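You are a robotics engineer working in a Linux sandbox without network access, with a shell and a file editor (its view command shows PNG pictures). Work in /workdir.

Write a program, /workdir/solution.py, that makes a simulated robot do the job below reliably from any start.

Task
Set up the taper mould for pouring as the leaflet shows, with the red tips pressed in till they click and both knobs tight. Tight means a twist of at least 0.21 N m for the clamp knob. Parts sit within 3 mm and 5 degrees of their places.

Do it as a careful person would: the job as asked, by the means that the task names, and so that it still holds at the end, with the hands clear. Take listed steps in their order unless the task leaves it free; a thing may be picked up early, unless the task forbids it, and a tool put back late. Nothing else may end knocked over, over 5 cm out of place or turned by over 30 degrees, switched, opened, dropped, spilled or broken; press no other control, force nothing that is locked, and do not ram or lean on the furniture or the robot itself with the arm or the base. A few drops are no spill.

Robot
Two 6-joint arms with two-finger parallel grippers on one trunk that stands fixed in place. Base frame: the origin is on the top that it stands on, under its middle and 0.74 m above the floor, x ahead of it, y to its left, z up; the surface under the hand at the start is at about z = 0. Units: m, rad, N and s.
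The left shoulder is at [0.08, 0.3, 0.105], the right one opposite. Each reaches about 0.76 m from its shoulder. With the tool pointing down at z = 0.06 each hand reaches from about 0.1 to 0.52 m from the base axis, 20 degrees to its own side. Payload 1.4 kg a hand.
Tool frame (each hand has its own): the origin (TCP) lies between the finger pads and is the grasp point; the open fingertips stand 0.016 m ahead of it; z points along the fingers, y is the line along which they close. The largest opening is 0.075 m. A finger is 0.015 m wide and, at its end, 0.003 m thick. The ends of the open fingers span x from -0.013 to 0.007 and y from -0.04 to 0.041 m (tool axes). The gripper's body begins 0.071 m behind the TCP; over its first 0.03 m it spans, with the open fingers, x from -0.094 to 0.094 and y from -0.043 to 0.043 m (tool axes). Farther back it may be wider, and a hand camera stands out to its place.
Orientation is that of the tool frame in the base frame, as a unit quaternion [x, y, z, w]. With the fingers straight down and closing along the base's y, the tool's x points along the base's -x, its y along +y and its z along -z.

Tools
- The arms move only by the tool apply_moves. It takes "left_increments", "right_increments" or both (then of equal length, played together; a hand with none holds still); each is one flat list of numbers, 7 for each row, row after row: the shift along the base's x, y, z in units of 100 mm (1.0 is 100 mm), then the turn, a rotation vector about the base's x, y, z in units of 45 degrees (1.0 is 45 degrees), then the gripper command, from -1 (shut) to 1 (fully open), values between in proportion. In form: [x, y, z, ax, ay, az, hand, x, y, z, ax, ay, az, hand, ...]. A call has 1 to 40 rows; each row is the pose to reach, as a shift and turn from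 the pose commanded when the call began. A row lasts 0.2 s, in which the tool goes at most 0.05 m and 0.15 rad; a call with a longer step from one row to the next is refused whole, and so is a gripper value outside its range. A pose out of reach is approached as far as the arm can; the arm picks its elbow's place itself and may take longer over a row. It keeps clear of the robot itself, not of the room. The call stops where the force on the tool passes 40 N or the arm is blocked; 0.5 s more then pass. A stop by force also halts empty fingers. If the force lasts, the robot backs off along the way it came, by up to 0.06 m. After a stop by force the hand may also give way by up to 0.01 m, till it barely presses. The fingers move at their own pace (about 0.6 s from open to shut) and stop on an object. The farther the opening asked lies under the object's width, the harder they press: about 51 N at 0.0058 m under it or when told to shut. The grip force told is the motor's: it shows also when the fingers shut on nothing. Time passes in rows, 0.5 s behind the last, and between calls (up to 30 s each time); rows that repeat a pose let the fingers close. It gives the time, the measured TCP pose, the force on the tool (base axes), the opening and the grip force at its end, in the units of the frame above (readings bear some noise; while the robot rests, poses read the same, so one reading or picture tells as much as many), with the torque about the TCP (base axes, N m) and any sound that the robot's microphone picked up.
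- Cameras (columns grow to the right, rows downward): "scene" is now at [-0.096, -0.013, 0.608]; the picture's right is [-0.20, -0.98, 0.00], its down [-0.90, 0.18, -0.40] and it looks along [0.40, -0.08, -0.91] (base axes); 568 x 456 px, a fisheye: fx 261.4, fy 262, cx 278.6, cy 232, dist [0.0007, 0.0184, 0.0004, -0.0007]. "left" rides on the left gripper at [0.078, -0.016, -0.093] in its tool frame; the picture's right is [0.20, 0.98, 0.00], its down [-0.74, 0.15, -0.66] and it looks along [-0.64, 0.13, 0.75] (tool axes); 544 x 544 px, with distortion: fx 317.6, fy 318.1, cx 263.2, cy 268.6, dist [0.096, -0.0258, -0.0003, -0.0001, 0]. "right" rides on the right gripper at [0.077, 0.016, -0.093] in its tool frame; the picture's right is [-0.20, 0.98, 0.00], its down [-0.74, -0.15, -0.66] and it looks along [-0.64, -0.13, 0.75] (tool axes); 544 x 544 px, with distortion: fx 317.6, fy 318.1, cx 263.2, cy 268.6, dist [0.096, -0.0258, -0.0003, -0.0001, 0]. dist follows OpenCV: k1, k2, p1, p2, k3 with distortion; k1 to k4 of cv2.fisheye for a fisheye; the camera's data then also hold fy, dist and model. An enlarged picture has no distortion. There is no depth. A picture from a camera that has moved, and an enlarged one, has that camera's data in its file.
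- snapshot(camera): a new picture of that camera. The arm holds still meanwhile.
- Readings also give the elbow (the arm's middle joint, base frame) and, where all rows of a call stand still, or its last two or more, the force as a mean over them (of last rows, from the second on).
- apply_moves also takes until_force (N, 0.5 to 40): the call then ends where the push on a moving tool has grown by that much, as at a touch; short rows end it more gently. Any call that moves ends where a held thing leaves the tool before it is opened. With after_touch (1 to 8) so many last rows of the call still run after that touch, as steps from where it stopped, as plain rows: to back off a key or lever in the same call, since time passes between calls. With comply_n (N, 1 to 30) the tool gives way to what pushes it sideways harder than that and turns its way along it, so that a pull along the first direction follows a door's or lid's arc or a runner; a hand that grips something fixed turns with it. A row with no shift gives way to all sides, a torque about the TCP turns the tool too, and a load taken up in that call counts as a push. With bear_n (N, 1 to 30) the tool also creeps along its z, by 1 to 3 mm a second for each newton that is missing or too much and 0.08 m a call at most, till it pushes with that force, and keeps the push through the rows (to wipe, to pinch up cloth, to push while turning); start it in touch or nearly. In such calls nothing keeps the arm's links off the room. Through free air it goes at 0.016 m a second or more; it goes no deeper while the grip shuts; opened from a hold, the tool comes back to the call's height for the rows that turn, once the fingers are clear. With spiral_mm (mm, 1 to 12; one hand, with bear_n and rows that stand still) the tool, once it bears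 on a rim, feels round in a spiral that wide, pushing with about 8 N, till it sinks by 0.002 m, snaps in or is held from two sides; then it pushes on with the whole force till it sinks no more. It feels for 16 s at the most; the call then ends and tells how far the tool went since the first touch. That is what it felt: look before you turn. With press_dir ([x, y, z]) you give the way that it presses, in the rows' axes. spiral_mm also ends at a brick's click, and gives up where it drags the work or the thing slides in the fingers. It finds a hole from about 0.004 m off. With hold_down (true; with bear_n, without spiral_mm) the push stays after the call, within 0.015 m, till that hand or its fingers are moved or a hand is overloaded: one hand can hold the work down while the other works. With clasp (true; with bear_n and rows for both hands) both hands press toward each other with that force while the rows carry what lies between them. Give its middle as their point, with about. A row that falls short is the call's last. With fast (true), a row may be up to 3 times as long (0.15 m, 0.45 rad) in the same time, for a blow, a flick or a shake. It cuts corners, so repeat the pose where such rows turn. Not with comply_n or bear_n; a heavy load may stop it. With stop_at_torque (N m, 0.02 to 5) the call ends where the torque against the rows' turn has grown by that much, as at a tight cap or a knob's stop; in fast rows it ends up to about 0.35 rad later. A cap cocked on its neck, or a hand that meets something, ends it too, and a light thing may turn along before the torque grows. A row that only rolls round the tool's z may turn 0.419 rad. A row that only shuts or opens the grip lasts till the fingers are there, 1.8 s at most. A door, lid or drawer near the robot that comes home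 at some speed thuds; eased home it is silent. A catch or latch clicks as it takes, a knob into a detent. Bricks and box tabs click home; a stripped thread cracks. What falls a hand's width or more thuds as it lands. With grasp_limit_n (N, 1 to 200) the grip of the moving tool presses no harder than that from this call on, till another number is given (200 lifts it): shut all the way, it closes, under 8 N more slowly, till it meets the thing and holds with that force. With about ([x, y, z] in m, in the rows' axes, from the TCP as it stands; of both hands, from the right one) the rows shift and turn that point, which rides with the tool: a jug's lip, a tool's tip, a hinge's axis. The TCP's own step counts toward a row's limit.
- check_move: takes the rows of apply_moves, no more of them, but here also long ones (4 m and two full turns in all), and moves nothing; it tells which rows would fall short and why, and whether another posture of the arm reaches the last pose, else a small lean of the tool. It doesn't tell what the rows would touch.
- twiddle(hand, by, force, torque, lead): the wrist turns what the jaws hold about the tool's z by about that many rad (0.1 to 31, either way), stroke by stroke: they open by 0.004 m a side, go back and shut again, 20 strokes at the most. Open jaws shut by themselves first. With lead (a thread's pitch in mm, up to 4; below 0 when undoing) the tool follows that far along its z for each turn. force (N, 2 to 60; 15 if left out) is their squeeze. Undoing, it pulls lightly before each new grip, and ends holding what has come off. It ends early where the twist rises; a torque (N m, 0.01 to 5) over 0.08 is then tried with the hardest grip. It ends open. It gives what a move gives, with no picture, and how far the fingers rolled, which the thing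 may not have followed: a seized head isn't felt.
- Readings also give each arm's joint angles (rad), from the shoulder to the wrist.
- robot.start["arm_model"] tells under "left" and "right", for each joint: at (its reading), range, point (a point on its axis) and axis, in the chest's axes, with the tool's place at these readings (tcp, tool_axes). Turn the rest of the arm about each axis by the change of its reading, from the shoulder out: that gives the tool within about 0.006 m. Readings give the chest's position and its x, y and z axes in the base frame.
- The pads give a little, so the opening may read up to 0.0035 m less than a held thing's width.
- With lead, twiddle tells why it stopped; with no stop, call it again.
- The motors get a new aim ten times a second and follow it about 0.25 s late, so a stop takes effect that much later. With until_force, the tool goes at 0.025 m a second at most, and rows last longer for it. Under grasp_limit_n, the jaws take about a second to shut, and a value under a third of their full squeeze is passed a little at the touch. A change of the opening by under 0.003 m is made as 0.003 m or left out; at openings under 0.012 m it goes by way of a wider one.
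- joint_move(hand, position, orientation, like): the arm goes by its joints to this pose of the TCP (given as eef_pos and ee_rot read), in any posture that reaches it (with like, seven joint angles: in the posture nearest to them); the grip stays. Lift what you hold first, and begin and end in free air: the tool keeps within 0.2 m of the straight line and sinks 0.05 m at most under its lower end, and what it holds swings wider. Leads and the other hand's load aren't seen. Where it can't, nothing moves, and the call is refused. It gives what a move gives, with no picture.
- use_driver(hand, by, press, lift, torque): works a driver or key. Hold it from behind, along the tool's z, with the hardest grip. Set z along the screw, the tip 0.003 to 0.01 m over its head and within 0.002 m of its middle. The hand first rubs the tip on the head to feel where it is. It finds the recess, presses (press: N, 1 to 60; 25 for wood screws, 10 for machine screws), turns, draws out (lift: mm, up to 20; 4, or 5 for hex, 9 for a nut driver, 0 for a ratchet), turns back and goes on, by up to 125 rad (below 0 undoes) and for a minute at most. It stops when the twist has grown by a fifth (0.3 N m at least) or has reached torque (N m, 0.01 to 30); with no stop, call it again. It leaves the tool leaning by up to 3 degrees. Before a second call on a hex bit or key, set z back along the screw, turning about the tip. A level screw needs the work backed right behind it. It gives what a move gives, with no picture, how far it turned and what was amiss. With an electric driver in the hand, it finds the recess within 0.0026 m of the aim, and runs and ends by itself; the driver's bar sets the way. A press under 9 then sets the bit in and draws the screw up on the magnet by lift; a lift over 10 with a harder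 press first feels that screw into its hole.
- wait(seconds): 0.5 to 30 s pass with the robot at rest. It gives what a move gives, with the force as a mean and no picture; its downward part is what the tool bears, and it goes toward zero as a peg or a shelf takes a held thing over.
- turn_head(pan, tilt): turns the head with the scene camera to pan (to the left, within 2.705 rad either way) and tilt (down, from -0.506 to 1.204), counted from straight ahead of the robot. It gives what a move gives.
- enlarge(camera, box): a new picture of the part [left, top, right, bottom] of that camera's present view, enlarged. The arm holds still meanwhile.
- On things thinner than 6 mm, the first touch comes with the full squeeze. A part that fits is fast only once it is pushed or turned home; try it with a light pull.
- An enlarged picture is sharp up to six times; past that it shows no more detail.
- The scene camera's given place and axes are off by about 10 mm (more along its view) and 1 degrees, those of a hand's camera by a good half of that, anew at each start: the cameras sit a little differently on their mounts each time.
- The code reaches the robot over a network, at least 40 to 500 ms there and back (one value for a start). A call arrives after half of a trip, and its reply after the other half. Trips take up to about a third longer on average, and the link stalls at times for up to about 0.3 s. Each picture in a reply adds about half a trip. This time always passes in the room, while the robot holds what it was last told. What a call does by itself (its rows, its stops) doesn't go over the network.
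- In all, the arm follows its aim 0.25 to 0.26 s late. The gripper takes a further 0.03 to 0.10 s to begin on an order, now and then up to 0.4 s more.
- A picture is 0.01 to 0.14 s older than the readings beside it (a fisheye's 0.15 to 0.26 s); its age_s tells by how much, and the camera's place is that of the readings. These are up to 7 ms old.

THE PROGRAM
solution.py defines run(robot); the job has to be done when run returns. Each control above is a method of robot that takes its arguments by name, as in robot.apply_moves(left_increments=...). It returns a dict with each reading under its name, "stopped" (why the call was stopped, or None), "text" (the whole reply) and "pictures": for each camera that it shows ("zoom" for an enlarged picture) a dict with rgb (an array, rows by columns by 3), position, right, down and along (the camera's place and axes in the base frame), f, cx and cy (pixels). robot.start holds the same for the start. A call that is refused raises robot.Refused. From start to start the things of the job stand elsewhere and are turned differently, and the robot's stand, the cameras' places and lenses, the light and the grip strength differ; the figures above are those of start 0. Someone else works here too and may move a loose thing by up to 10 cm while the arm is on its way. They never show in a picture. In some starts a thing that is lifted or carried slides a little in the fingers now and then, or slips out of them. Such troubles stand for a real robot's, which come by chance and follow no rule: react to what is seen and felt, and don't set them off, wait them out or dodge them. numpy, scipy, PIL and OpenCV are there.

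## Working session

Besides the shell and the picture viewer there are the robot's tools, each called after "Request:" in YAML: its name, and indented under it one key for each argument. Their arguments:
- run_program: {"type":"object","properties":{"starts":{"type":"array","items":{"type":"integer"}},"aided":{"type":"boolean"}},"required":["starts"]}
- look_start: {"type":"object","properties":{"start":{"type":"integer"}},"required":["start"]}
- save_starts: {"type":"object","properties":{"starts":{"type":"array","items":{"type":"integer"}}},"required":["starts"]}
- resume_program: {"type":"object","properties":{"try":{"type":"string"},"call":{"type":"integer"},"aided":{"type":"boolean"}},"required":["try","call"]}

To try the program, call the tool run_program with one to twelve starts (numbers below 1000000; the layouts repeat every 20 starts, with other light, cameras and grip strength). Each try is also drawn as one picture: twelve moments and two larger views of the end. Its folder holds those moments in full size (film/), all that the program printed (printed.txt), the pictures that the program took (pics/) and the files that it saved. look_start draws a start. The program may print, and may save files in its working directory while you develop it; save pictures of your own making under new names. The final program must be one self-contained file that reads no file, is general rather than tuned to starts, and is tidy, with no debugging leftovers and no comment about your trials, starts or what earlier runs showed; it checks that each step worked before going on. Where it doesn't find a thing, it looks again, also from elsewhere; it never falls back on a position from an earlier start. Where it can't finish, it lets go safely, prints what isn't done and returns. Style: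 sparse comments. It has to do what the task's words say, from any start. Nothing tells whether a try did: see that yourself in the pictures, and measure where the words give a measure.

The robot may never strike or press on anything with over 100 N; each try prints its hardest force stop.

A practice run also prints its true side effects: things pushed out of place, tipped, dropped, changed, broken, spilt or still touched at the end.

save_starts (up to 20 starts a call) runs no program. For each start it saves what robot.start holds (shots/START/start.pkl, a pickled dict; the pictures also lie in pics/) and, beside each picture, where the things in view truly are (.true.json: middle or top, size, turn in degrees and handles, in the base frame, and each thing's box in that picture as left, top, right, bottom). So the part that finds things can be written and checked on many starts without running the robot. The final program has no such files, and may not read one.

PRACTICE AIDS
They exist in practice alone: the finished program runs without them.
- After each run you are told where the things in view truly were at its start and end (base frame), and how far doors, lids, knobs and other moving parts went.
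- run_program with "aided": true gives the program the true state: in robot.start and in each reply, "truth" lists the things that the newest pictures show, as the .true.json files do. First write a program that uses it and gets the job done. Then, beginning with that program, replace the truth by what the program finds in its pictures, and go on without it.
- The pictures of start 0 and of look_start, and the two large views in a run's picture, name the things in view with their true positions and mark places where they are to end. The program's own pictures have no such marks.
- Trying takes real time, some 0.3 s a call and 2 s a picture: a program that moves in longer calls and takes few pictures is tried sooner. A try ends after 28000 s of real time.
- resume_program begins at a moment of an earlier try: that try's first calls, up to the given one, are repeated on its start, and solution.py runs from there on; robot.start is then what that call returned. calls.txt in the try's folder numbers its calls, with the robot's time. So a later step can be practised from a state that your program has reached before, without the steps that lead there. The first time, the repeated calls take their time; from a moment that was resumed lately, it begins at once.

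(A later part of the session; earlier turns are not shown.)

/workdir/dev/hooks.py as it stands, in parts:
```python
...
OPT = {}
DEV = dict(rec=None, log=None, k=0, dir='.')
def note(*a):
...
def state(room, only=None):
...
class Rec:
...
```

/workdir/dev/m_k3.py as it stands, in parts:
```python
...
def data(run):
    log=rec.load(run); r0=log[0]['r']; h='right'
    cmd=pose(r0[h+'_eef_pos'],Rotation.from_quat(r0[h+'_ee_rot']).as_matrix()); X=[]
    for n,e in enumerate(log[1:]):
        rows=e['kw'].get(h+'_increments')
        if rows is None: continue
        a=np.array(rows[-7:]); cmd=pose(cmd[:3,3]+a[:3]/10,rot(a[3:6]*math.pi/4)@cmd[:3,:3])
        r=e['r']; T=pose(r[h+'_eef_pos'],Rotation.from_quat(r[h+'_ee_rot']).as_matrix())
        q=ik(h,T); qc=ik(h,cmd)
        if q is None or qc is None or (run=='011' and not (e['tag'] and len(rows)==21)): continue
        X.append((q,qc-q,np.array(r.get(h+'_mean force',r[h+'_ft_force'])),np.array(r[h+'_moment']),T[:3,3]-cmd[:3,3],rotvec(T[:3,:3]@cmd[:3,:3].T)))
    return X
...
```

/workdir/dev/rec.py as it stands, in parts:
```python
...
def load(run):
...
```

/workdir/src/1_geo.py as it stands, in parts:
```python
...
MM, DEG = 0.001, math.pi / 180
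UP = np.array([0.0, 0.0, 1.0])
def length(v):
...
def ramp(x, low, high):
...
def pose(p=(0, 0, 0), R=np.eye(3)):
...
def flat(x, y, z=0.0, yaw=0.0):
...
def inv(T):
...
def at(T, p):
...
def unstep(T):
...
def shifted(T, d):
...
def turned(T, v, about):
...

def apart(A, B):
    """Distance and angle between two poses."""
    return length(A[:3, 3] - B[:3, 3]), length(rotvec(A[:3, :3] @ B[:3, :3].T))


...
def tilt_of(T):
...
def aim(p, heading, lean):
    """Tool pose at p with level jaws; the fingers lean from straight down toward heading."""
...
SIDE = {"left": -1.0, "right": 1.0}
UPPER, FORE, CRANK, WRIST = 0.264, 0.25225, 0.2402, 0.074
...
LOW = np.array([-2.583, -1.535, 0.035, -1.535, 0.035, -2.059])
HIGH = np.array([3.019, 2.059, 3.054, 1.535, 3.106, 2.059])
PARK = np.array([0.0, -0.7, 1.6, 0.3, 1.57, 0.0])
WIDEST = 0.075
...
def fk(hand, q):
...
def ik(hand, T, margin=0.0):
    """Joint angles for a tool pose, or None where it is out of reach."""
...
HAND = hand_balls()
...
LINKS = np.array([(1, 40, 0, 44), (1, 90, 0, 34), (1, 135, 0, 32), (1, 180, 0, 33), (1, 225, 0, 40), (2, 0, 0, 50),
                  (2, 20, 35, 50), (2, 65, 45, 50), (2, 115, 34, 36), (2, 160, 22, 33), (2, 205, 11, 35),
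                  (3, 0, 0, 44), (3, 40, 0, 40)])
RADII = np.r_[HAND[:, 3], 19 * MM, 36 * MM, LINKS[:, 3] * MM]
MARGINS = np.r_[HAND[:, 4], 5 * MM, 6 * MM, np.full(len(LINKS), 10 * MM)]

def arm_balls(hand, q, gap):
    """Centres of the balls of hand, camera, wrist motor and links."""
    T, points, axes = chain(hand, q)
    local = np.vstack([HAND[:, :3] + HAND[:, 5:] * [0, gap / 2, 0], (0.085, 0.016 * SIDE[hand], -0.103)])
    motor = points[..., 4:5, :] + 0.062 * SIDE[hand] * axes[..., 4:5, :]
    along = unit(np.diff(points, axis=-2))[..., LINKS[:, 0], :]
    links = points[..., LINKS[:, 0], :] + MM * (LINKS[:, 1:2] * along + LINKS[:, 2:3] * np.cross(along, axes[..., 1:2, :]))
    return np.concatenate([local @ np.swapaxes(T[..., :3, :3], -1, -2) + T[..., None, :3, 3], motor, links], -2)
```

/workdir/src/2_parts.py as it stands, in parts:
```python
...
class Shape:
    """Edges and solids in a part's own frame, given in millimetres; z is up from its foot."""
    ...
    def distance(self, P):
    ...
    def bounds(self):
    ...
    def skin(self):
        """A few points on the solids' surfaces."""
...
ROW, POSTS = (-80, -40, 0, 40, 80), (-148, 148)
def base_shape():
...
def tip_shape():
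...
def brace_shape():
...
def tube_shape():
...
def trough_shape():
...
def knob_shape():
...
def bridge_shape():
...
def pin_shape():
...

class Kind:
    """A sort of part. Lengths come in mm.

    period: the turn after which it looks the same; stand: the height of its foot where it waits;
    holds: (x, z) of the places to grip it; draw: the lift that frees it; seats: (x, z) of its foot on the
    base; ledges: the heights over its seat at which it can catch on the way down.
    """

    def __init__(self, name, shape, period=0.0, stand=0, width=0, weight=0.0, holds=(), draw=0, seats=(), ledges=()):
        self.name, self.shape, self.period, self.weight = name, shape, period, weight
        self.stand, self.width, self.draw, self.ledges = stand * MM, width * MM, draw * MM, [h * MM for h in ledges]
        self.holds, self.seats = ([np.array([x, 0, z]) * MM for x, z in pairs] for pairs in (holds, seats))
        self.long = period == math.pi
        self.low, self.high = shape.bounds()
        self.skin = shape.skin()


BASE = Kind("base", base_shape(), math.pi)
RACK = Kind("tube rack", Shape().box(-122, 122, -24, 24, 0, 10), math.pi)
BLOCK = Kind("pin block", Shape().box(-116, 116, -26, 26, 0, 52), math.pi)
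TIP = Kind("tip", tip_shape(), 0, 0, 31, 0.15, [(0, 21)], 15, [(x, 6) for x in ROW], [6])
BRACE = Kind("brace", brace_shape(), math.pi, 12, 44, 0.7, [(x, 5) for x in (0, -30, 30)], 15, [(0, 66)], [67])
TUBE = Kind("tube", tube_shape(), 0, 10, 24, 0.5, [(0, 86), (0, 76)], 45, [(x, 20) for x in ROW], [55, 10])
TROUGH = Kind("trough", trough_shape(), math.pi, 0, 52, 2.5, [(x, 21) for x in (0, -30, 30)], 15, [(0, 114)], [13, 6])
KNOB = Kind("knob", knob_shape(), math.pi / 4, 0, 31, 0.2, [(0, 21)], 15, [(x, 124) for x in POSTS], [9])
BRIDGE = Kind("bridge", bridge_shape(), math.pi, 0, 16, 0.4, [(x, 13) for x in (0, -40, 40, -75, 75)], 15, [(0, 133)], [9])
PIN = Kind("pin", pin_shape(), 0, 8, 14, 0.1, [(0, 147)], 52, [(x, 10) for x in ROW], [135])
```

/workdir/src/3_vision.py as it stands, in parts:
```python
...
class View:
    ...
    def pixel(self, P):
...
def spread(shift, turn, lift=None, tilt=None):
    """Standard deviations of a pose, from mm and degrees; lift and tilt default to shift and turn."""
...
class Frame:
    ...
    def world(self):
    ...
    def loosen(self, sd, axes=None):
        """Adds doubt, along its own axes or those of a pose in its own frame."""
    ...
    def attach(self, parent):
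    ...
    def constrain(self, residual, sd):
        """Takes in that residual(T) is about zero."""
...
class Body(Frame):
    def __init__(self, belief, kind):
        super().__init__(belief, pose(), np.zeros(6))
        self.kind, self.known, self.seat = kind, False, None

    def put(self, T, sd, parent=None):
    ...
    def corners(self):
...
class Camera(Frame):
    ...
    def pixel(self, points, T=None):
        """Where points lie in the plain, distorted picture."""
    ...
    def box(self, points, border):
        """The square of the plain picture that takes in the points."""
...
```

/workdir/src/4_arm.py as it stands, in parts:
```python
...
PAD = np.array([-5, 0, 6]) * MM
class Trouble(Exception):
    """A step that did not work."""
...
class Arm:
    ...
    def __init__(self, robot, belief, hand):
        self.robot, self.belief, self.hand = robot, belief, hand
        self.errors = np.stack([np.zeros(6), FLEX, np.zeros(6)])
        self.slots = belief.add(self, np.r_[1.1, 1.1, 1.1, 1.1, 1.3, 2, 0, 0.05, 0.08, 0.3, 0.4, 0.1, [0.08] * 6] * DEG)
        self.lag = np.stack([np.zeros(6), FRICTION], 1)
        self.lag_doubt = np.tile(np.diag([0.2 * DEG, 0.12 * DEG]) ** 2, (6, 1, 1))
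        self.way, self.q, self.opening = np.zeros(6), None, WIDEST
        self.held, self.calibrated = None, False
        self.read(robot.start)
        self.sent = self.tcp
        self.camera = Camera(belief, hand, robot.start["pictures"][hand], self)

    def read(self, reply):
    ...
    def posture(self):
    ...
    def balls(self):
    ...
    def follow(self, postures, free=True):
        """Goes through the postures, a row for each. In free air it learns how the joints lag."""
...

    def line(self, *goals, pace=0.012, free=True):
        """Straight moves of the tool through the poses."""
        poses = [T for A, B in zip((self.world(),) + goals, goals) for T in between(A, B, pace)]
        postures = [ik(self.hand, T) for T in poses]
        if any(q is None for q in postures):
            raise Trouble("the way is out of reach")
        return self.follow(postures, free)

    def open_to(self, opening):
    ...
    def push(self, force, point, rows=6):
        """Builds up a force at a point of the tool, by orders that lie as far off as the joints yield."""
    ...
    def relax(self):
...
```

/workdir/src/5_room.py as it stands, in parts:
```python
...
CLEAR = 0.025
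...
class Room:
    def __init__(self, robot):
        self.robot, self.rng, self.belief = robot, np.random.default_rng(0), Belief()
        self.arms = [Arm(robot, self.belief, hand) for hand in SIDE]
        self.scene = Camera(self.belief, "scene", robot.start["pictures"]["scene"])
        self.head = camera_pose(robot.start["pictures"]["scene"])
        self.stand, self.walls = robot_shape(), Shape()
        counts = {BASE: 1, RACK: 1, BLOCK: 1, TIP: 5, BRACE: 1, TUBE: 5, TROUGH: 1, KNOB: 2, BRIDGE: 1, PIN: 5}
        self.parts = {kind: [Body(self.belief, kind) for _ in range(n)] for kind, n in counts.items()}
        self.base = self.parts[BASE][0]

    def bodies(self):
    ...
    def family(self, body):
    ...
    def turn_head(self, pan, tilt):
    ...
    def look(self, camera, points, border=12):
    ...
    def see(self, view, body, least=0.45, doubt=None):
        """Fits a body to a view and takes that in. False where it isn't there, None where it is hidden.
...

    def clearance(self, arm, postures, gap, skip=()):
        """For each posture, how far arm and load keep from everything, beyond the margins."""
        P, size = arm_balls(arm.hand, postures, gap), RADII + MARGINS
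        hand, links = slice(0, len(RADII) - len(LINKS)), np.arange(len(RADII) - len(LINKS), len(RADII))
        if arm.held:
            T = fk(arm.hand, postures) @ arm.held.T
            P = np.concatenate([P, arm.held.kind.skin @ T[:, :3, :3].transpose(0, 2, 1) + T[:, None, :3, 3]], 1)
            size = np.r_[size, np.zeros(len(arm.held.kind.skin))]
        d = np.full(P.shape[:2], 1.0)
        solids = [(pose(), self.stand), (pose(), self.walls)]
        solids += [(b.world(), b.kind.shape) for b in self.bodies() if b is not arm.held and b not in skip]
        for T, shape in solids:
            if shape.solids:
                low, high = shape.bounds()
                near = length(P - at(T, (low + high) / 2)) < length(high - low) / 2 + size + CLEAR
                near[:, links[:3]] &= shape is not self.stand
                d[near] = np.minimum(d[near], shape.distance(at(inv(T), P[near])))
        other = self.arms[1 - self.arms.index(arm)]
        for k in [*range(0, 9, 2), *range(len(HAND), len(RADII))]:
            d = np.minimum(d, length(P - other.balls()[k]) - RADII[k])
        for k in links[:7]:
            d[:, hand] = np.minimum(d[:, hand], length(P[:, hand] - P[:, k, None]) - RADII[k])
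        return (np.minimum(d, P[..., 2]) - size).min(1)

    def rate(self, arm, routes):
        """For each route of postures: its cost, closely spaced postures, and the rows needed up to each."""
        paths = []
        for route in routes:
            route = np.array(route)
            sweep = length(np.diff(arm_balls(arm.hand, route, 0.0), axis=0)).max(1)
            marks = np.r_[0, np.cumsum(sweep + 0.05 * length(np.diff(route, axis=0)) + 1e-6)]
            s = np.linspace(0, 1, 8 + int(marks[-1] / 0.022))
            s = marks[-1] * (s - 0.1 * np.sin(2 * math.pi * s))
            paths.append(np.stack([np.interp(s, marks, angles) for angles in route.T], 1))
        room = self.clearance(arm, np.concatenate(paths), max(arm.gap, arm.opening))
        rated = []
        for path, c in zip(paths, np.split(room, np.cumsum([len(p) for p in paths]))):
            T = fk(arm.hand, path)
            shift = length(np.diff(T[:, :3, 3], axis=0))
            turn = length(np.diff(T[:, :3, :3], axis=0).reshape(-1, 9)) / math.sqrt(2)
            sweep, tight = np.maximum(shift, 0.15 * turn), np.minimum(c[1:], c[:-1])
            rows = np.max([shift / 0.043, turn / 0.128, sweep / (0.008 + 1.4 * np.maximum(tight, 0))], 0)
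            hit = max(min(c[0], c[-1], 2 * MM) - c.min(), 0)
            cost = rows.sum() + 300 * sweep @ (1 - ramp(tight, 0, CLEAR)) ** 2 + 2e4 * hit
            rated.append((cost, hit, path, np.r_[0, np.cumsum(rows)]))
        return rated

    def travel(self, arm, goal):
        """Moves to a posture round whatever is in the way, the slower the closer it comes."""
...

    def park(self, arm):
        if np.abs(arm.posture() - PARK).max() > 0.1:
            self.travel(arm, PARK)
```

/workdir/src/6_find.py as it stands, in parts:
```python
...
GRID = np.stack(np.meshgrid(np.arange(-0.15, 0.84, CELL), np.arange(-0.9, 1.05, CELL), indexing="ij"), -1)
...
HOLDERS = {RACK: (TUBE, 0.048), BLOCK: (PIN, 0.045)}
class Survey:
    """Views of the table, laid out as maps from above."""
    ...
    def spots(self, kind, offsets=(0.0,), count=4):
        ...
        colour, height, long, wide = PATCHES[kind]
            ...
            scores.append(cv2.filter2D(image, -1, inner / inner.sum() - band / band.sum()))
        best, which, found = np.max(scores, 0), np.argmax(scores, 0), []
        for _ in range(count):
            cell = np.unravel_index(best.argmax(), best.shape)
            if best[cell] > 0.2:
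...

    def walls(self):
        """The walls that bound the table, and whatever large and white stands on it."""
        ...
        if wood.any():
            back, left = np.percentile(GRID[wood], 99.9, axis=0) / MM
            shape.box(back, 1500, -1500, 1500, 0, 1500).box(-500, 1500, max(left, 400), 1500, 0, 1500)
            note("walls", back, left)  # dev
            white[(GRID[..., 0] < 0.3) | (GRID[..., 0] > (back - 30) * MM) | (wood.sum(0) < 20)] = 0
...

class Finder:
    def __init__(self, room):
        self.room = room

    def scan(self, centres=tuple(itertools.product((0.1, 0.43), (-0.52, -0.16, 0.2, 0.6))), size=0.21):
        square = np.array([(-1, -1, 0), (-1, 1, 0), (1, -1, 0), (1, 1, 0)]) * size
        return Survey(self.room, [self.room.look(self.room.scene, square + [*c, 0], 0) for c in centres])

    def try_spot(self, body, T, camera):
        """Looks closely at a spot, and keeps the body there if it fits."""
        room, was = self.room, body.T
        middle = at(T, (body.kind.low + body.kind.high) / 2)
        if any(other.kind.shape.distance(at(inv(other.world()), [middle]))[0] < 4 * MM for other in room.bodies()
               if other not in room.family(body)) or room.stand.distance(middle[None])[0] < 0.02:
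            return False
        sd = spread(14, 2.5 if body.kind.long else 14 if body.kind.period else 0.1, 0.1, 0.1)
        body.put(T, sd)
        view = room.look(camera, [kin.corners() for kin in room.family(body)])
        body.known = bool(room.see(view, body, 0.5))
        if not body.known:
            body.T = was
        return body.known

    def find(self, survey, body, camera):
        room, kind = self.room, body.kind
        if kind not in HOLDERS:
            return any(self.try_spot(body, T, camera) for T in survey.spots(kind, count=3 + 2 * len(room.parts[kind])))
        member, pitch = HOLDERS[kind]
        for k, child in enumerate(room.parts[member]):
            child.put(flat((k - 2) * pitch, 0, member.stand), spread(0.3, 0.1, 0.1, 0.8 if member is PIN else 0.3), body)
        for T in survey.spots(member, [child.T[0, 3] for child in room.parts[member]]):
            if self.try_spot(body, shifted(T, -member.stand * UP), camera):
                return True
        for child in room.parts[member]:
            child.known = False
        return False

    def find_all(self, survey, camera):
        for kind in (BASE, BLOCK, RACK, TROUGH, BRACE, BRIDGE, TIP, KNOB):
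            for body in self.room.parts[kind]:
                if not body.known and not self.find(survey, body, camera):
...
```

View /workdir/pics/m2.png

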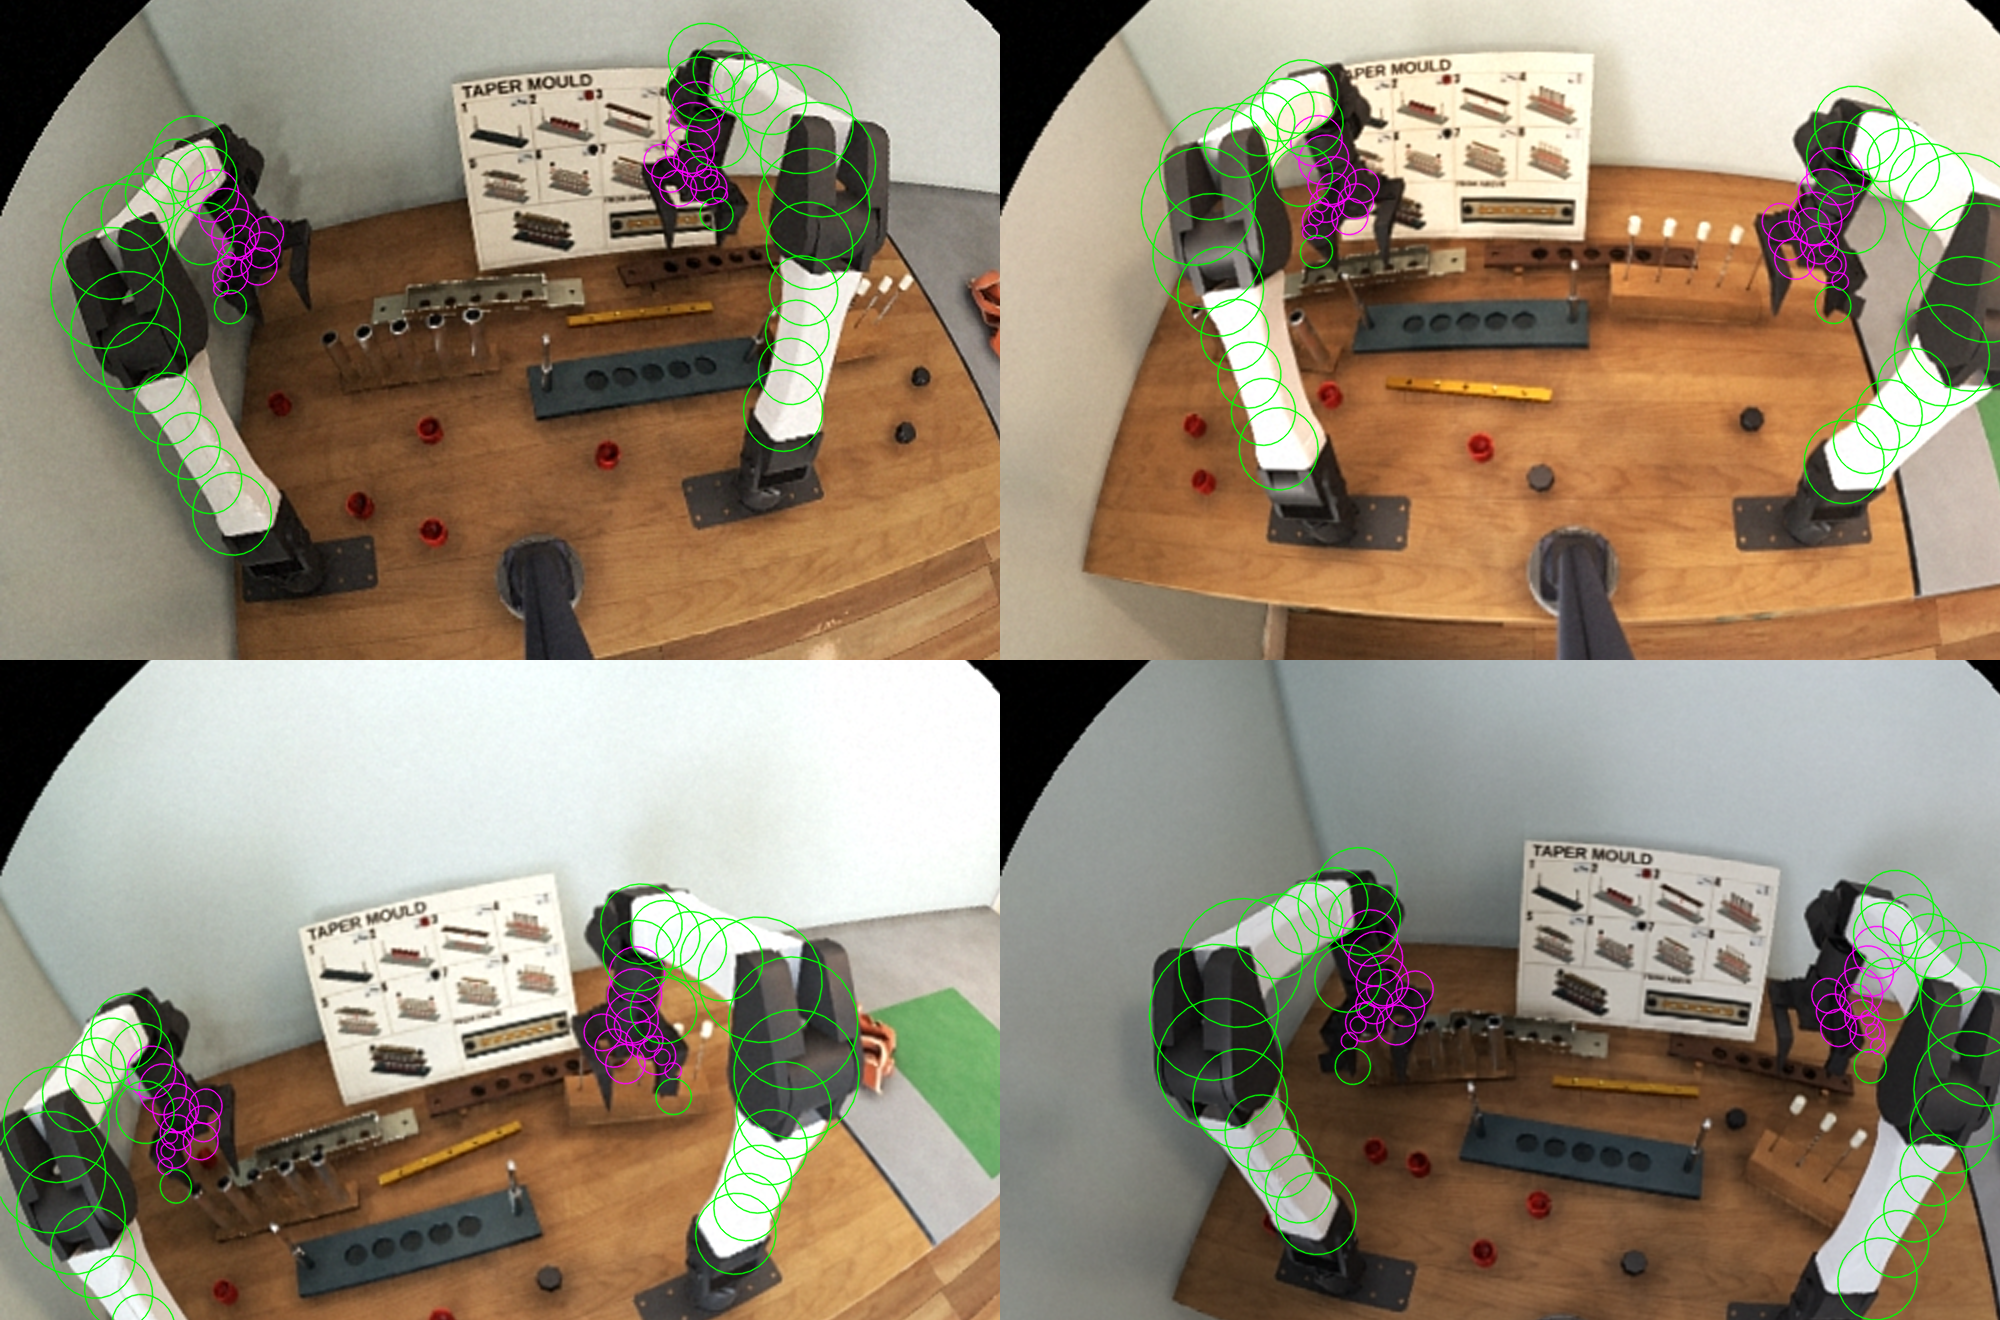

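```bash
cd /workdir; python3 - <<'EOF'
def sub(p,a,b,n=1):
    t=open(p).read(); assert t.count(a)>=1,(p,a); open(p,'w').write(t.replace(a,b))
sub('src/1_geo.py','points[..., 4:5, :] + 0.062 * SIDE','points[..., 4:5, :] - 0.05 * SIDE')
sub('src/1_geo.py','''def apart(A, B):''','''def backed(T, d):
    return shifted(T, -d * T[:3, 2])


def apart(A, B):''')
sub('src/1_geo.py','''MARGINS = np.r_''','''FINGERS = np.flatnonzero(HAND[:, 5])
MARGINS = np.r_''')

t=open('src/2_parts.py').read()
a=t.index('class Kind:')
t=t[:a]+'''class Kind:
    """A sort of part. Lengths come in mm.

    period: the turn after which it looks the same; stand: the height of its foot where it waits;
    holds: (x, z) of the places to grip it; draw: the lift that frees it; seats: (x, z) of its foot on its
    guide; ledges: the heights over its seat at which it can catch on the way down.
    """

    def __init__(self, name, shape, count=1, period=math.pi, stand=0, width=0, weight=0.0, holds=(), draw=12,
                 guide=None, seats=(), ledges=()):
        self.name, self.shape, self.count, self.period, self.weight = name, shape, count, period, weight
        self.stand, self.width, self.draw, self.ledges = stand * MM, width * MM, draw * MM, [h * MM for h in ledges]
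        self.holds, self.seats = ([np.array([x, 0, z]) * MM for x, z in pairs] for pairs in (holds, seats))
        self.guide, self.long = guide, period == math.pi
        self.low, self.high = shape.bounds()
        self.skin = shape.skin()


BASE = Kind("base", base_shape())
RACK = Kind("tube rack", Shape().box(-122, 122, -24, 24, 0, 10))
BLOCK = Kind("pin block", Shape().box(-116, 116, -26, 26, 0, 52))
TIP = Kind("tip", tip_shape(), 5, 0, width=31, weight=0.15, holds=[(0, 21)],
           guide=BASE, seats=[(x, 6) for x in ROW], ledges=[6])
BRACE = Kind("brace", brace_shape(), stand=12, width=44, weight=0.7, holds=[(x, 5) for x in (0, -30, 30)],
             guide=BASE, seats=[(0, 66)], ledges=[67])
TUBE = Kind("tube", tube_shape(), 5, 0, stand=10, width=24, weight=0.5, holds=[(0, 86), (0, 76)], draw=45,
            guide=BRACE, seats=[(x, -46) for x in ROW], ledges=[55, 10])
TROUGH = Kind("trough", trough_shape(), width=52, weight=2.5, holds=[(x, 21) for x in (0, -30, 30)],
              guide=BASE, seats=[(0, 114)], ledges=[13, 6])
KNOB = Kind("knob", knob_shape(), 2, math.pi / 4, width=31, weight=0.2, holds=[(0, 21)],
            guide=BASE, seats=[(x, 124) for x in POSTS], ledges=[9])
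BRIDGE = Kind("bridge", bridge_shape(), width=16, weight=0.4, holds=[(x, 14) for x in (0, -40, 40, -75, 75)],
              guide=TROUGH, seats=[(0, 19)], ledges=[9])
PIN = Kind("pin", pin_shape(), 5, 0, stand=8, width=14, weight=0.1, holds=[(0, 147)], draw=52,
           guide=BRIDGE, seats=[(x, -123) for x in ROW], ledges=[135])
ORDER = (TIP, BRACE, TUBE, TROUGH, KNOB, BRIDGE, PIN)
'''
open('src/2_parts.py','w').write(t)

sub('src/3_vision.py','self.kind, self.known, self.seat = kind, False, None','self.kind, self.known, self.seated = kind, False, False')
p='src/5_room.py'
sub(p,'''        counts = {BASE: 1, RACK: 1, BLOCK: 1, TIP: 5, BRACE: 1, TUBE: 5, TROUGH: 1, KNOB: 2, BRIDGE: 1, PIN: 5}
        self.parts = {kind: [Body(self.belief, kind) for _ in range(n)] for kind, n in counts.items()}
''','''        self.parts = {kind: [Body(self.belief, kind) for _ in range(kind.count)] for kind in (BASE, RACK, BLOCK) + ORDER}
''')
t=open(p).read(); a=t.index('    def clearance('); b=t.index('    def rate(')
t=t[:a]+'''    def clearance(self, arm, postures, gap, gripped=None):
        """For each posture and each ball of arm and load, how far it keeps from everything beyond its margin."""
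        P, size = arm_balls(arm.hand, postures, gap), RADII + MARGINS + (0 if arm.calibrated else 12 * MM)
        hand, links = slice(0, len(RADII) - len(LINKS)), np.arange(len(RADII) - len(LINKS), len(RADII))
        if arm.held and not gripped:
            T = fk(arm.hand, postures) @ arm.held.T
            P = np.concatenate([P, arm.held.kind.skin @ T[:, :3, :3].transpose(0, 2, 1) + T[:, None, :3, 3]], 1)
            size = np.r_[size, np.zeros(len(arm.held.kind.skin))]
        d = P[..., 2].copy()
        solids = [(pose(), self.stand, links[:3]), (pose(), self.walls, [])]
        solids += [(b.world(), b.kind.shape, FINGERS if b is gripped else []) for b in self.bodies() if b is not arm.held]
        for T, shape, exempt in solids:
            if shape.solids:
                low, high = shape.bounds()
                near = length(P - at(T, (low + high) / 2)) < length(high - low) / 2 + size + CLEAR
                near[:, exempt] = False
                d[near] = np.minimum(d[near], shape.distance(at(inv(T), P[near])))
        other = self.arms[1 - self.arms.index(arm)].balls()
        for k in [*range(0, 9, 2), *range(len(HAND), len(RADII))]:
            if length(P[:, 0] - other[k]).min() < 0.35:
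                d = np.minimum(d, length(P - other[k]) - RADII[k])
        for k in links[:8]:
            d[:, hand] = np.minimum(d[:, hand], length(P[:, hand] - P[:, k, None]) - RADII[k])
        return d - size

'''+t[b:]
t=t.replace('max(arm.gap, arm.opening))\n','max(arm.gap, arm.opening)).min(1)\n')
t=t.replace('''    def park(self, arm):
        if np.abs(arm.posture() - PARK).max() > 0.1:
            self.travel(arm, PARK)
''','''    def park(self, arm, swing=0.0):
        goal = np.r_[swing, PARK[1:]]
        if np.abs(arm.posture() - goal).max() > 0.1:
            self.travel(arm, goal)

    def viewpoints(self, arm, target, distances=(0.22, 0.28)):
        """Postures in free air from which the hand's camera looks at a point."""
        postures = []
        for heading, lean, far in itertools.product(np.arange(24) * math.pi / 12, (-0.55, -0.3, 0, 0.25), distances):
            camera = aim((0, 0, 0), heading, lean) @ arm.camera.T
            q = ik(arm.hand, backed(pose(target, camera[:3, :3]), far) @ inv(arm.camera.T), 0.12)
            postures += [] if q is None else [q]
        postures = np.reshape(postures, (-1, 6))
        return postures[self.clearance(arm, postures, WIDEST).min(1) > 0.015] if len(postures) else postures
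''')
open(p,'w').write(t)

p='src/6_find.py'
sub(p,'''        best, which, found = np.max(scores, 0), np.argmax(scores, 0), []
''','''        best, which, found = np.max(scores, 0), np.argmax(scores, 0), []
        best[self.room.walls.distance(np.pad(GRID.reshape(-1, 2), ((0, 0), (0, 1)))).reshape(best.shape) < 0.012] = 0
''')
sub(p,'''            back, left = np.percentile(GRID[wood], 99.9, axis=0) / MM
''','''            (_, right), (back, left) = np.percentile(GRID[wood], (0.1, 99.9), axis=0) / MM
            shape.box(170, back, -1500, right - 20, 0, 70)
''')
sub(p,'note("walls", back, left)','note("walls", back, left, right)')
sub(p,'count=3 + 2 * len(room.parts[kind])','count=4 + 2 * kind.count')
t=open(p).read(); a=t.index('class Finder:')
t=t[:a]+'''class Finder:
    def __init__(self, room):
        self.room = room

    def scan(self):
        square = np.array([(-1, -1, 0), (-1, 1, 0), (1, -1, 0), (1, 1, 0)]) * 0.21
        centres = itertools.product((0.1, 0.43), (-0.52, -0.16, 0.2, 0.6), (0,))
        return Survey(self.room, [self.room.look(self.room.scene, square + c, 0) for c in centres])

    def taken(self, body, T):
        middle = at(T, [(body.kind.low + body.kind.high) / 2])
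        others = [other for other in self.room.bodies() if other not in self.room.family(body)]
        return self.room.stand.distance(middle)[0] < 0.012 or any(
            other.kind.shape.distance(at(inv(other.world()), middle))[0] < 4 * MM for other in others)

    def try_spot(self, body, T, camera):
        """Looks closely at a spot, and keeps the body there if it fits."""
        room, was = self.room, body.T
        if self.taken(body, T):
            return False
        body.put(T, spread(14, 2.5 if body.kind.long else 14 if body.kind.period else 0.1, 0.1, 0.1))
        view = room.look(camera, [kin.corners() for kin in room.family(body)])
        body.known = bool(room.see(view, body, 0.5))
        if not body.known:
            body.T = was
        return body.known

    def find(self, survey, kind, camera):
        room, missing = self.room, [body for body in self.room.parts[kind] if not body.known]
        if missing and kind in HOLDERS:
            member, pitch = HOLDERS[kind]
            for k, child in enumerate(room.parts[member]):
                child.put(flat((k - 2) * pitch, 0, member.stand), spread(0.3, 0.1, 0.1, 0.8), missing[0])
            spots = survey.spots(member, [child.T[0, 3] for child in room.parts[member]])
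            found = any(self.try_spot(missing[0], shifted(T, -member.stand * UP), camera) for T in spots)
            for child in room.parts[member]:
                child.known = found
        elif missing:
            for T in survey.spots(kind, count=4 + 2 * kind.count):
                if missing and self.try_spot(missing[0], T, camera):
                    missing.pop(0)

    def find_all(self, survey, camera):
        for kind in (BASE, BLOCK, RACK, TROUGH, BRACE, BRIDGE, TIP, KNOB):
            self.find(survey, kind, camera)
        return not self.missing()

    def missing(self):
        return [body for group in self.room.parts.values() for body in group if not body.known]

    def search(self):
        """Looks for whatever is missing, moving the arms out of the view."""
        room = self.room
        for swing in (0.0, 0.7, -0.7):
            for arm in room.arms:
                room.park(arm, swing)
            survey = self.scan()
            if not room.walls.solids:
                room.walls = survey.walls()
            if self.find_all(survey, room.scene):
                return
'''
open(p,'w').write(t)
EOF
cat > src/7_job.py <<'EOF'


# ---------------------------------------------------------------- choosing grips

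LEANS = np.array([-15, 0, 15, 30, 45, 60, 75]) * DEG
BACK, HOVER = 0.04, 0.009
ROOMY, SNUG = 0.016, 0.008


def grips(kind):
    """Tool poses in a part's frame, each with what speaks against it."""
    found = []
    for hold, lean in itertools.product(kind.holds, [0.0] if kind is KNOB else LEANS):
        T = aim(hold, math.pi / 8 if kind is KNOB else 0, lean)
        pad = PAD * [kind is not KNOB, 1, 1]
        found.append((shifted(T, -T[:3, :3] @ pad), lean ** 2 + 20 * length(hold - kind.holds[0])))
    return found


def rate_grips(room, arm, body, T, tools, lift, opening):
    """For each tool pose in the part's frame, the cost and angle of its best turn about the part's axis."""
    turns = np.arange(0, 6.28, body.kind.period if body.kind.long or not arm.held and body.kind.period else 15 * DEG)
    best, options, postures = [(math.inf, 0.0)] * len(tools), [], []
    for (k, G), turn in itertools.product(enumerate(tools), turns):
        tool = T @ flat(0, 0, 0, turn) @ G
        poses = [shifted(tool, lift * UP), tool, backed(tool, BACK)]
        if body.kind is KNOB and T[2, 3] > 0.1:
            poses += [turned(tool, a * UP, tool[:3, 3]) for a in (-0.6, 0.6)]
        qs = list(itertools.takewhile(lambda q: q is not None, (ik(arm.hand, P, 0.06) for P in poses)))
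        if len(qs) == len(poses):
            options.append((k, turn))
            postures.append(qs)
    if options:
        Q = np.array(postures)
        d = room.clearance(arm, Q.reshape(-1, 6), opening, body).reshape(*Q.shape[:2], -1).min(1)
        margin = np.minimum(Q - LOW, HIGH - Q).min(1)
        margin[:, 2] = np.minimum(margin[:, 2], (Q[..., 2].min(1) - CRANK) / 2.5)
        near = (1 - ramp(d, 0, 0.016)) ** 2
        cost = 2 * near.max(1) + 0.3 * near.sum(1) + 2 * ((1 - ramp(margin, 0.05, 0.5)) ** 2).sum(1)
        cost += 0.5 * (Q[:, 1, 4] - math.pi / 2) ** 2 + 0.1 * Q[:, 1, 5] ** 2
        for (k, turn), c in zip(options, np.where(d.min(1) > 0, cost, math.inf)):
            best[k] = min(best[k], (c, turn))
    return best


def plan(room, body, goal, lift):
    """The arm and the grip that suit both where the part is and where it goes."""
    kind, choices = body.kind, []
    tools, costs = zip(*grips(kind))
    for arm in room.arms:
        was, arm.calibrated = arm.calibrated, True
        picks = rate_grips(room, arm, body, body.world(), tools, kind.draw, kind.width + ROOMY)
        places = rate_grips(room, arm, body, goal, tools, lift, kind.width + SNUG)
        arm.calibrated = was
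        choices += [(cost + pick[0] + 1.5 * place[0] + 0.5 * (not was), arm, flat(0, 0, 0, pick[1]) @ G)
                    for G, cost, pick, place in zip(tools, costs, picks, places)]
    return min(choices, key=lambda choice: choice[0])


# ---------------------------------------------------------------- the job

SLIDE = spread(1.5, 1.5)


class Job:
    def __init__(self, robot):
        self.robot, self.room = robot, Room(robot)
        self.finder = Finder(self.room)

    def begin(self):
        for arm in self.room.arms:
            arm.follow(np.linspace(arm.posture(), PARK, 19)[1:])
        self.room.turn_head(0.0, 1.1)
        self.finder.search()
        state(self.room)  # dev

    def calibrate(self, arm):
        """Looks at the base from several sides, which shows the errors of the arm and its camera."""
        room, base = self.room, self.room.base
        arm.opening = WIDEST
        postures = np.vstack([room.viewpoints(arm, at(base.world(), (x, 0, 0.03))) for x in (-0.08, 0, 0.08)])
        uv = np.array([arm.camera.pixel(base.corners(), fk(arm.hand, q) @ arm.camera.T) for q in postures])
        framed = -np.maximum(np.abs(uv - arm.camera.c) / arm.camera.c - 0.9, 0).sum((1, 2))
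        score, fits = framed - 0.3 * length(postures - arm.posture()), 0
        novelty = np.full(len(postures), np.inf)
        for _ in range(9):
            q = postures[score.argmax()]
            room.travel(arm, q)
            fits += bool(room.see(room.look(arm.camera, base.corners()), base))
            novelty = np.minimum(novelty, length(postures - q))
            score = novelty + 0.15 * framed
            if fits == 6:
                break
        if fits < 4:
            raise Trouble("the base is not seen")
        arm.calibrated = True
        note("calibrated", arm.hand, arm.errors[0] / DEG, arm.camera.T[:3, 3] / MM)  # dev
        state(room, [base])  # dev

    def check(self, camera, body, doubt=None, view=None):
        """Looks at a body; where it doesn't fit, tries again allowing for doubt."""
        room = self.room
        view = view or room.look(camera, [kin.corners() for kin in room.family(body)])
        seen = room.see(view, body)
        return room.see(view, body, 0.55, doubt) if seen is False and doubt is not None else seen

    def pick(self, arm, body, G):
        room, kind = self.room, body.kind
        arm.opening = min(kind.width + ROOMY, WIDEST)
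        room.travel(arm, arm.reach(backed(body.world() @ G, BACK)))
        view = room.look(arm.camera, [kin.corners() for kin in room.family(body.parent or body)])
        if body.parent:
            self.check(arm.camera, body.parent, spread(4, 2, 0.1, 0.1), view)
        if not self.check(arm.camera, body, spread(4, 2, 0.1, 0.1), view):
            raise Trouble(f"the {kind.name} is not where it was")
        state(room, [body])  # dev
        tool = body.world() @ G
        arm.line(backed(tool, BACK * 0.7), tool, pace=0.006)
        self.check(arm.camera, body)
        note("at grip", unstep(inv(body.world() @ G) @ arm.world())[:3] / MM)  # dev
        arm.open_to(0.0)
        note("shut", arm.gap / MM, arm.reply[arm.hand + "_grip_force"])  # dev
        if not kind.width - 5 * MM < arm.gap < kind.width + 4 * MM:
            raise Trouble(f"the {kind.name} is not gripped")
        body.attach(arm)
        arm.held, body.seated = body, False
        self.centre(body, spread(0.7, 1))
        arm.line(shifted(arm.world(), kind.draw * UP), pace=0.005, free=False)
        if not self.check(arm.camera, body, 3 * SLIDE):
            raise Trouble(f"the {kind.name} is not in the hand")
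        note("in hand", unstep(inv(G) @ inv(body.T))[:3] / MM, unstep(inv(G) @ inv(body.T))[3:] / DEG)  # dev

    def centre(self, body, sd):
        """Takes in that the jaws have centred and squared what they hold."""
        def residual(T):
            hold = at(inv(T), PAD) * [body.kind.long, 0, 1]
            return np.array([at(T, hold)[1], T[1, 2], T[1, 0] * body.kind.long])

        body.loosen(sd + [2 * MM, 2 * MM, 0, 0, 0, 2 * DEG * body.kind.long], pose(at(inv(body.T), PAD)))
        body.constrain(residual, [0.4 * MM, 0.5 * DEG, 0.5 * DEG])

    def sight(self, arm, body, guide, seat):
        """Looks at the held part and the place it goes to, with the hand's camera and from above."""
        room = self.room
        if arm.gap < body.kind.width - 6 * MM:
            raise Trouble(f"the {body.kind.name} has slipped out")
        spots = [body.corners(), at(guide.world() @ seat, np.array([body.kind.low, body.kind.high]) * 1.5)]
        for camera, points in ((arm.camera, guide.corners()), (arm.camera, None), (room.scene, guide.corners())):
            view = room.look(camera, np.vstack(spots if points is None else spots + [points]))
            if points is not None and self.check(camera, room.base, spread(2, 1, 0.1, 0.1), view) is False:
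                note("base not seen")  # dev
            if guide is not room.base or points is None:
                self.check(camera, guide, None, view)
            self.check(camera, body, 2 * SLIDE, view)

    def place(self, arm, body, guide, seat):
        room, kind = self.room, body.kind
        top = kind.ledges[0] + HOVER
        cost, turn = rate_grips(room, arm, body, guide.world() @ seat, [inv(body.T)], top + 6 * MM, kind.width + SNUG)[0]
        if cost == math.inf:
            raise Trouble(f"the {kind.name} can't be put in as it is held")
        seat = seat @ flat(0, 0, 0, turn)

        def tool(height, x=0.0, y=0.0, yaw=0.0):
            return guide.world() @ seat @ flat(x, y, height, yaw) @ inv(body.T)

        def miss():
            return unstep(inv(guide.world() @ seat) @ body.world())

        def report(what):  # dev
            m = miss()  # dev
            note(what, (m[:3] / MM).round(2), (m[3:] / DEG).round(2), "F", arm.reply[arm.hand + "_ft_force"], "gap %.1f" % (arm.gap / MM), sounds(arm.reply))  # dev

        room.travel(arm, arm.reach(tool(top + 6 * MM)))
        arm.line(tool(top), pace=0.003)
        for ledge in kind.ledges:
            depth = ledge - 6 * MM
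            for attempt in range(4):
                if attempt or ledge == kind.ledges[0]:
                    self.sight(arm, body, guide, seat)
                    report("hover")  # dev
                if miss()[2] > ledge + 0.02:
                    arm.line(tool(ledge + 0.008), pace=0.006, free=False)
                arm.line(tool(min(ledge + 3 * MM, miss()[2])), tool(depth), pace=0.002, free=False)
                report("down")  # dev
                if miss()[2] < ledge - 1.5 * MM or kind is KNOB:
                    break
                a, r = np.linspace(0, 6 * math.pi, 34), np.linspace(0.5, 2.5, 34) * MM
                arm.line(*[tool(depth, s * math.cos(b), s * math.sin(b), kind.long * 5 * s * math.sin(1.6 * b))
                           for b, s in zip(a, r)], tool(depth), pace=0.01, free=False)
                report("felt")  # dev
                if miss()[2] < ledge - 1.5 * MM:
                    break
                body.loosen(SLIDE / 3, pose(at(inv(body.T), PAD)))
                self.sight(arm, body, guide, seat)
                report("stuck")  # dev
                arm.line(tool(ledge + HOVER + 4 * MM), tool(ledge + HOVER), pace=0.003, free=False)
            else:
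                raise Trouble(f"the {kind.name} doesn't go in")
        if kind is KNOB:
            self.screw(arm, body)
        else:
            arm.line(tool(-4 * MM), pace=0.005, free=False)
            report("seated")  # dev
            if kind is TIP:
                for force in (10, 18, 26, 32):
                    arm.push(-force * UP, at(body.T, (0, 0, 0.012)), 4)
                    report("pushed")  # dev
                    if "click" in arm.reply["text"]:
                        break
            arm.relax()
            report("relaxed")  # dev
        self.release(arm, body, guide)
        body.loosen(spread(1, 1, 2))
        self.check(arm.camera, body, spread(2, 2, 6))
        report("released")  # dev
        state(room, [body])  # dev
        body.seated = True
        body.constrain(lambda T: np.r_[T[:2, 3] - seat[:2, 3], T[:2, 2]], [1 * MM, 0.5 * MM, 0.2 * DEG, 0.2 * DEG])

    def screw(self, arm, body):
        for _ in range(3):
            arm.read(self.robot.twiddle(hand=arm.hand, by=31, force=20, torque=0.3, lead=1.5))
            note(arm.reply["text"])  # dev
            if arm.reply["stopped"]:
                break
        arm.sent, arm.opening = arm.tcp, arm.gap

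    def release(self, arm, body, guide):
        body.attach(guide)
        arm.held = None
        arm.open_to(body.kind.width + SNUG)
        arm.line(backed(arm.world(), BACK), pace=0.006)

    def next_pair(self, kind):
        """A waiting part and a free seat, matched from left to right."""
        room = self.room
        guide, parts = room.parts[kind.guide][0], room.parts[kind]
        seats = [pose(p) for p in kind.seats if not any(b.seated and length(b.T[:2, 3] - p[:2]) < 0.015 for b in parts)]
        waiting = [body for body in parts if body.known and not body.seated]
        if not waiting:
            raise Trouble(f"no {kind.name} is found")
        return (max(waiting, key=lambda body: body.middle()[1]), guide,
                max(seats, key=lambda seat: (guide.world() @ seat)[1, 3]))

    def fit(self, kind):
        room = self.room
        body, guide, seat = self.next_pair(kind)
        cost, arm, G = plan(room, body, guide.world() @ seat, kind.ledges[0] + HOVER + 0.01)
        note("==== PLAN", kind.name, arm.hand, "cost %.1f lean %.0f" % (cost, 180 - tilt_of(G) / DEG), seat[0, 3])  # dev
        if cost == math.inf:
            raise Trouble(f"the {kind.name} is out of reach")
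        room.park(room.arms[1 - room.arms.index(arm)])
        if not arm.calibrated:
            self.calibrate(arm)
        self.pick(arm, body, G)
        self.place(arm, body, guide, seat)

    def assemble(self):
        for kind in ORDER:
            while not all(body.seated for body in self.room.parts[kind]):
                checkpoint(self, kind)  # dev
                self.fit(kind)
        for arm in self.room.arms:
            self.room.park(arm)


def run(robot):
    robot = Rec(robot)  # dev
    if resume(robot):  # dev
        return  # dev
    job = Job(robot)
    try:
        job.begin()
        job.assemble()
    except Trouble as trouble:
        print("Not done:", trouble)
EOF
python3 - <<'EOF'
def sub(p,a,b,n=1):
    t=open(p).read(); assert t.count(a)>=1,(p,a); open(p,'w').write(t.replace(a,b))
sub('/workdir/src/4_arm.py','''        postures = [ik(self.hand, T) for T in poses]
        if any(q is None for q in postures):
            raise Trouble("the way is out of reach")
        return self.follow(postures, free)
''','''        return self.follow([self.reach(T) for T in poses], free)
''')
sub('/workdir/src/4_arm.py','''    def line(self''','''    def reach(self, T):
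        q = ik(self.hand, T)
        if q is None:
            raise Trouble("a pose is out of reach")
        return q

    def line(self''')
EOF
cat >> dev/hooks.py <<'EOF'


def sounds(r):
    return [l for l in r['text'].splitlines() if 'ound' in l or 'click' in l or 'thud' in l]


def _ids():
    g = globals()
    return {k: v for k, v in g.items() if isinstance(v, Kind) or k in ('Job', 'Room', 'Finder', 'Belief', 'Arm', 'Camera', 'Body', 'Shape', 'Frame', 'View', 'Survey')}


def checkpoint(job, kind):
    ids = {id(v): k for k, v in _ids().items()}
    ids[id(job.robot)] = 'robot'

    class P(pickle.Pickler):
        def persistent_id(s, o):
            return ids.get(id(o))
    for a in job.room.arms:
        a.reply = dict(a.reply, pictures={})
    with open(f'{DEV["dir"]}/cp{DEV["rec"].n:04d}.pkl', 'wb') as f:
        P(f).dump(job)
    if OPT.get('until') == kind.name:
        raise Trouble('until ' + kind.name)


def load_checkpoint(path, robot):
    ids = dict(_ids(), robot=robot)

    class U(pickle.Unpickler):
        def persistent_load(s, k):
            return ids[k]
    return U(open(path, 'rb')).load()


def resume(robot):
    if 'cp' not in OPT:
        return False
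    job = load_checkpoint(OPT['cp'], robot)
    robot.n = int(OPT['cp'][-8:-4])
    try:
        (OPT.get('then') or Job.assemble)(job)
    except Trouble as trouble:
        print("Not done:", trouble)
    return True
EOF
python3 dev/build.py dev "OPT=dict(until='tip')"; cat runs/012_start10/calls.txt | head -5
```

```text
1580 lines
1 3.9 s apply_moves
2 7.8 s apply_moves
3 9.3 s turn_head
4 9.4 s snapshot
5 9.6 s enlarge
```

Request:
run_program:
  starts: [10,0]
  aided: true

```text
start 10: the program ran to its end; ended at 44 s after 60 calls; force stops 0; side effects: none; picture: runs/013_start10/film.png
truly, at the start (base frame, m): mould base middle [0.256, 0.258, 0.068], turned -84.0 degrees; mould tube middle [0.278, 0.673, 0.06], turned -90.0 degrees; wick pin middle [0.192, 0.02, 0.085], turned -86.0 degrees; mould tube middle [0.278, 0.625, 0.06], turned -90.0 degrees; wick pin middle [0.195, -0.025, 0.085], turned -86.0 degrees; mould tube middle [0.278, 0.577, 0.06], turned -90.0 degrees; wick pin middle [0.198, -0.07, 0.085], turned -86.0 degrees; mould tube middle [0.278, 0.529, 0.06], turned -90.0 degrees; wick pin middle [0.201, -0.114, 0.085], turned -86.0 degrees; mould tube middle [0.278, 0.481, 0.06], turned -90.0 degrees; wick pin middle [0.204, -0.159, 0.085], turned -86.0 degrees; tube brace middle [0.375, 0.071, 0.017], turned -91.0 degrees; pouring trough middle [0.381, 0.444, 0.014], turned -93.0 degrees; wick bridge middle [-0.026, 0.352, 0.006], turned 94.0 degrees; mould tip middle [0.178, 0.544, 0.012], turned 121.0 degrees; mould tip middle [0.113, 0.722, 0.012], turned -77.0 degrees
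truly, at the end (base frame, m): mould base middle [0.256, 0.258, 0.068], turned -84.0 degrees; mould tube middle [0.278, 0.673, 0.06], turned -90.0 degrees; wick pin middle [0.192, 0.02, 0.085], turned -86.0 degrees; mould tube middle [0.278, 0.625, 0.06], turned -90.0 degrees; wick pin middle [0.195, -0.025, 0.085], turned -86.0 degrees; mould tube middle [0.278, 0.577, 0.06], turned -90.0 degrees; wick pin middle [0.198, -0.07, 0.085], turned -86.0 degrees; mould tube middle [0.278, 0.529, 0.06], turned -90.0 degrees; wick pin middle [0.201, -0.114, 0.085], turned -86.0 degrees; mould tube middle [0.278, 0.481, 0.06], turned -90.0 degrees; wick pin middle [0.204, -0.159, 0.085], turned -86.0 degrees; tube brace middle [0.375, 0.071, 0.017], turned -91.0 degrees; pouring trough middle [0.381, 0.444, 0.014], turned -93.0 degrees; wick bridge middle [-0.026, 0.352, 0.006], turned 94.0 degrees; mould tip middle [0.178, 0.544, 0.012], turned 121.0 degrees; mould tip middle [0.396, 0.695, 0.012], turned 13.0 degrees
Not done: until tip

start 0: the program ran to its end; ended at 21 s after 25 calls; force stops 0; side effects: none; picture: runs/013_start0/film.png
truly, at the start (base frame, m): mould base middle [0.249, -0.202, 0.068], turned -90.0 degrees; mould tube middle [0.33, 0.218, 0.06], turned -93.0 degrees; mould tube middle [0.327, 0.17, 0.06], turned -93.0 degrees; mould tube middle [0.325, 0.123, 0.06], turned -93.0 degrees; wick pin middle [0.261, -0.5, 0.085], turned -87.0 degrees; mould tube middle [0.323, 0.075, 0.06], turned -93.0 degrees; wick pin middle [0.263, -0.545, 0.085], turned -87.0 degrees; mould tube middle [0.32, 0.027, 0.06], turned -93.0 degrees; wick pin middle [0.265, -0.589, 0.085], turned -87.0 degrees; tube brace middle [0.441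, -0.369, 0.017], turned -86.0 degrees; pouring trough middle [0.432, 0.024, 0.014], turned -96.0 degrees; wick bridge middle [0.357, -0.219, 0.006], turned -91.0 degrees; mould tip middle [0.309, 0.338, 0.012], turned 142.0 degrees; mould tip middle [0.219, 0.109, 0.012], turned -159.0 degrees; mould tip middle [0.081, 0.119, 0.012], turned -46.0 degrees; mould tip middle [0.141, -0.113, 0.012], turned 107.0 degrees
truly, at the end (base frame, m): mould base middle [0.249, -0.202, 0.068], turned -90.0 degrees; mould tube middle [0.33, 0.218, 0.06], turned -93.0 degrees; wick pin middle [0.256, -0.41, 0.085], turned -87.0 degrees; mould tube middle [0.327, 0.17, 0.06], turned -93.0 degrees; wick pin middle [0.259, -0.455, 0.085], turned -87.0 degrees; mould tube middle [0.325, 0.123, 0.06], turned -93.0 degrees; wick pin middle [0.261, -0.5, 0.085], turned -87.0 degrees; mould tube middle [0.323, 0.075, 0.06], turned -93.0 degrees; wick pin middle [0.263, -0.545, 0.085], turned -87.0 degrees; mould tube middle [0.32, 0.027, 0.06], turned -93.0 degrees; wick pin middle [0.265, -0.589, 0.085], turned -87.0 degrees; tube brace middle [0.441, -0.369, 0.017], turned -86.0 degrees; pouring trough middle [0.432, 0.024, 0.014], turned -96.0 degrees; wick bridge middle [0.357, -0.219, 0.006], turned -91.0 degrees; mould tip middle [0.309, 0.338, 0.012], turned 142.0 degrees; mould tip middle [0.219, 0.109, 0.012], turned -159.0 degrees
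Not done: until tip
```

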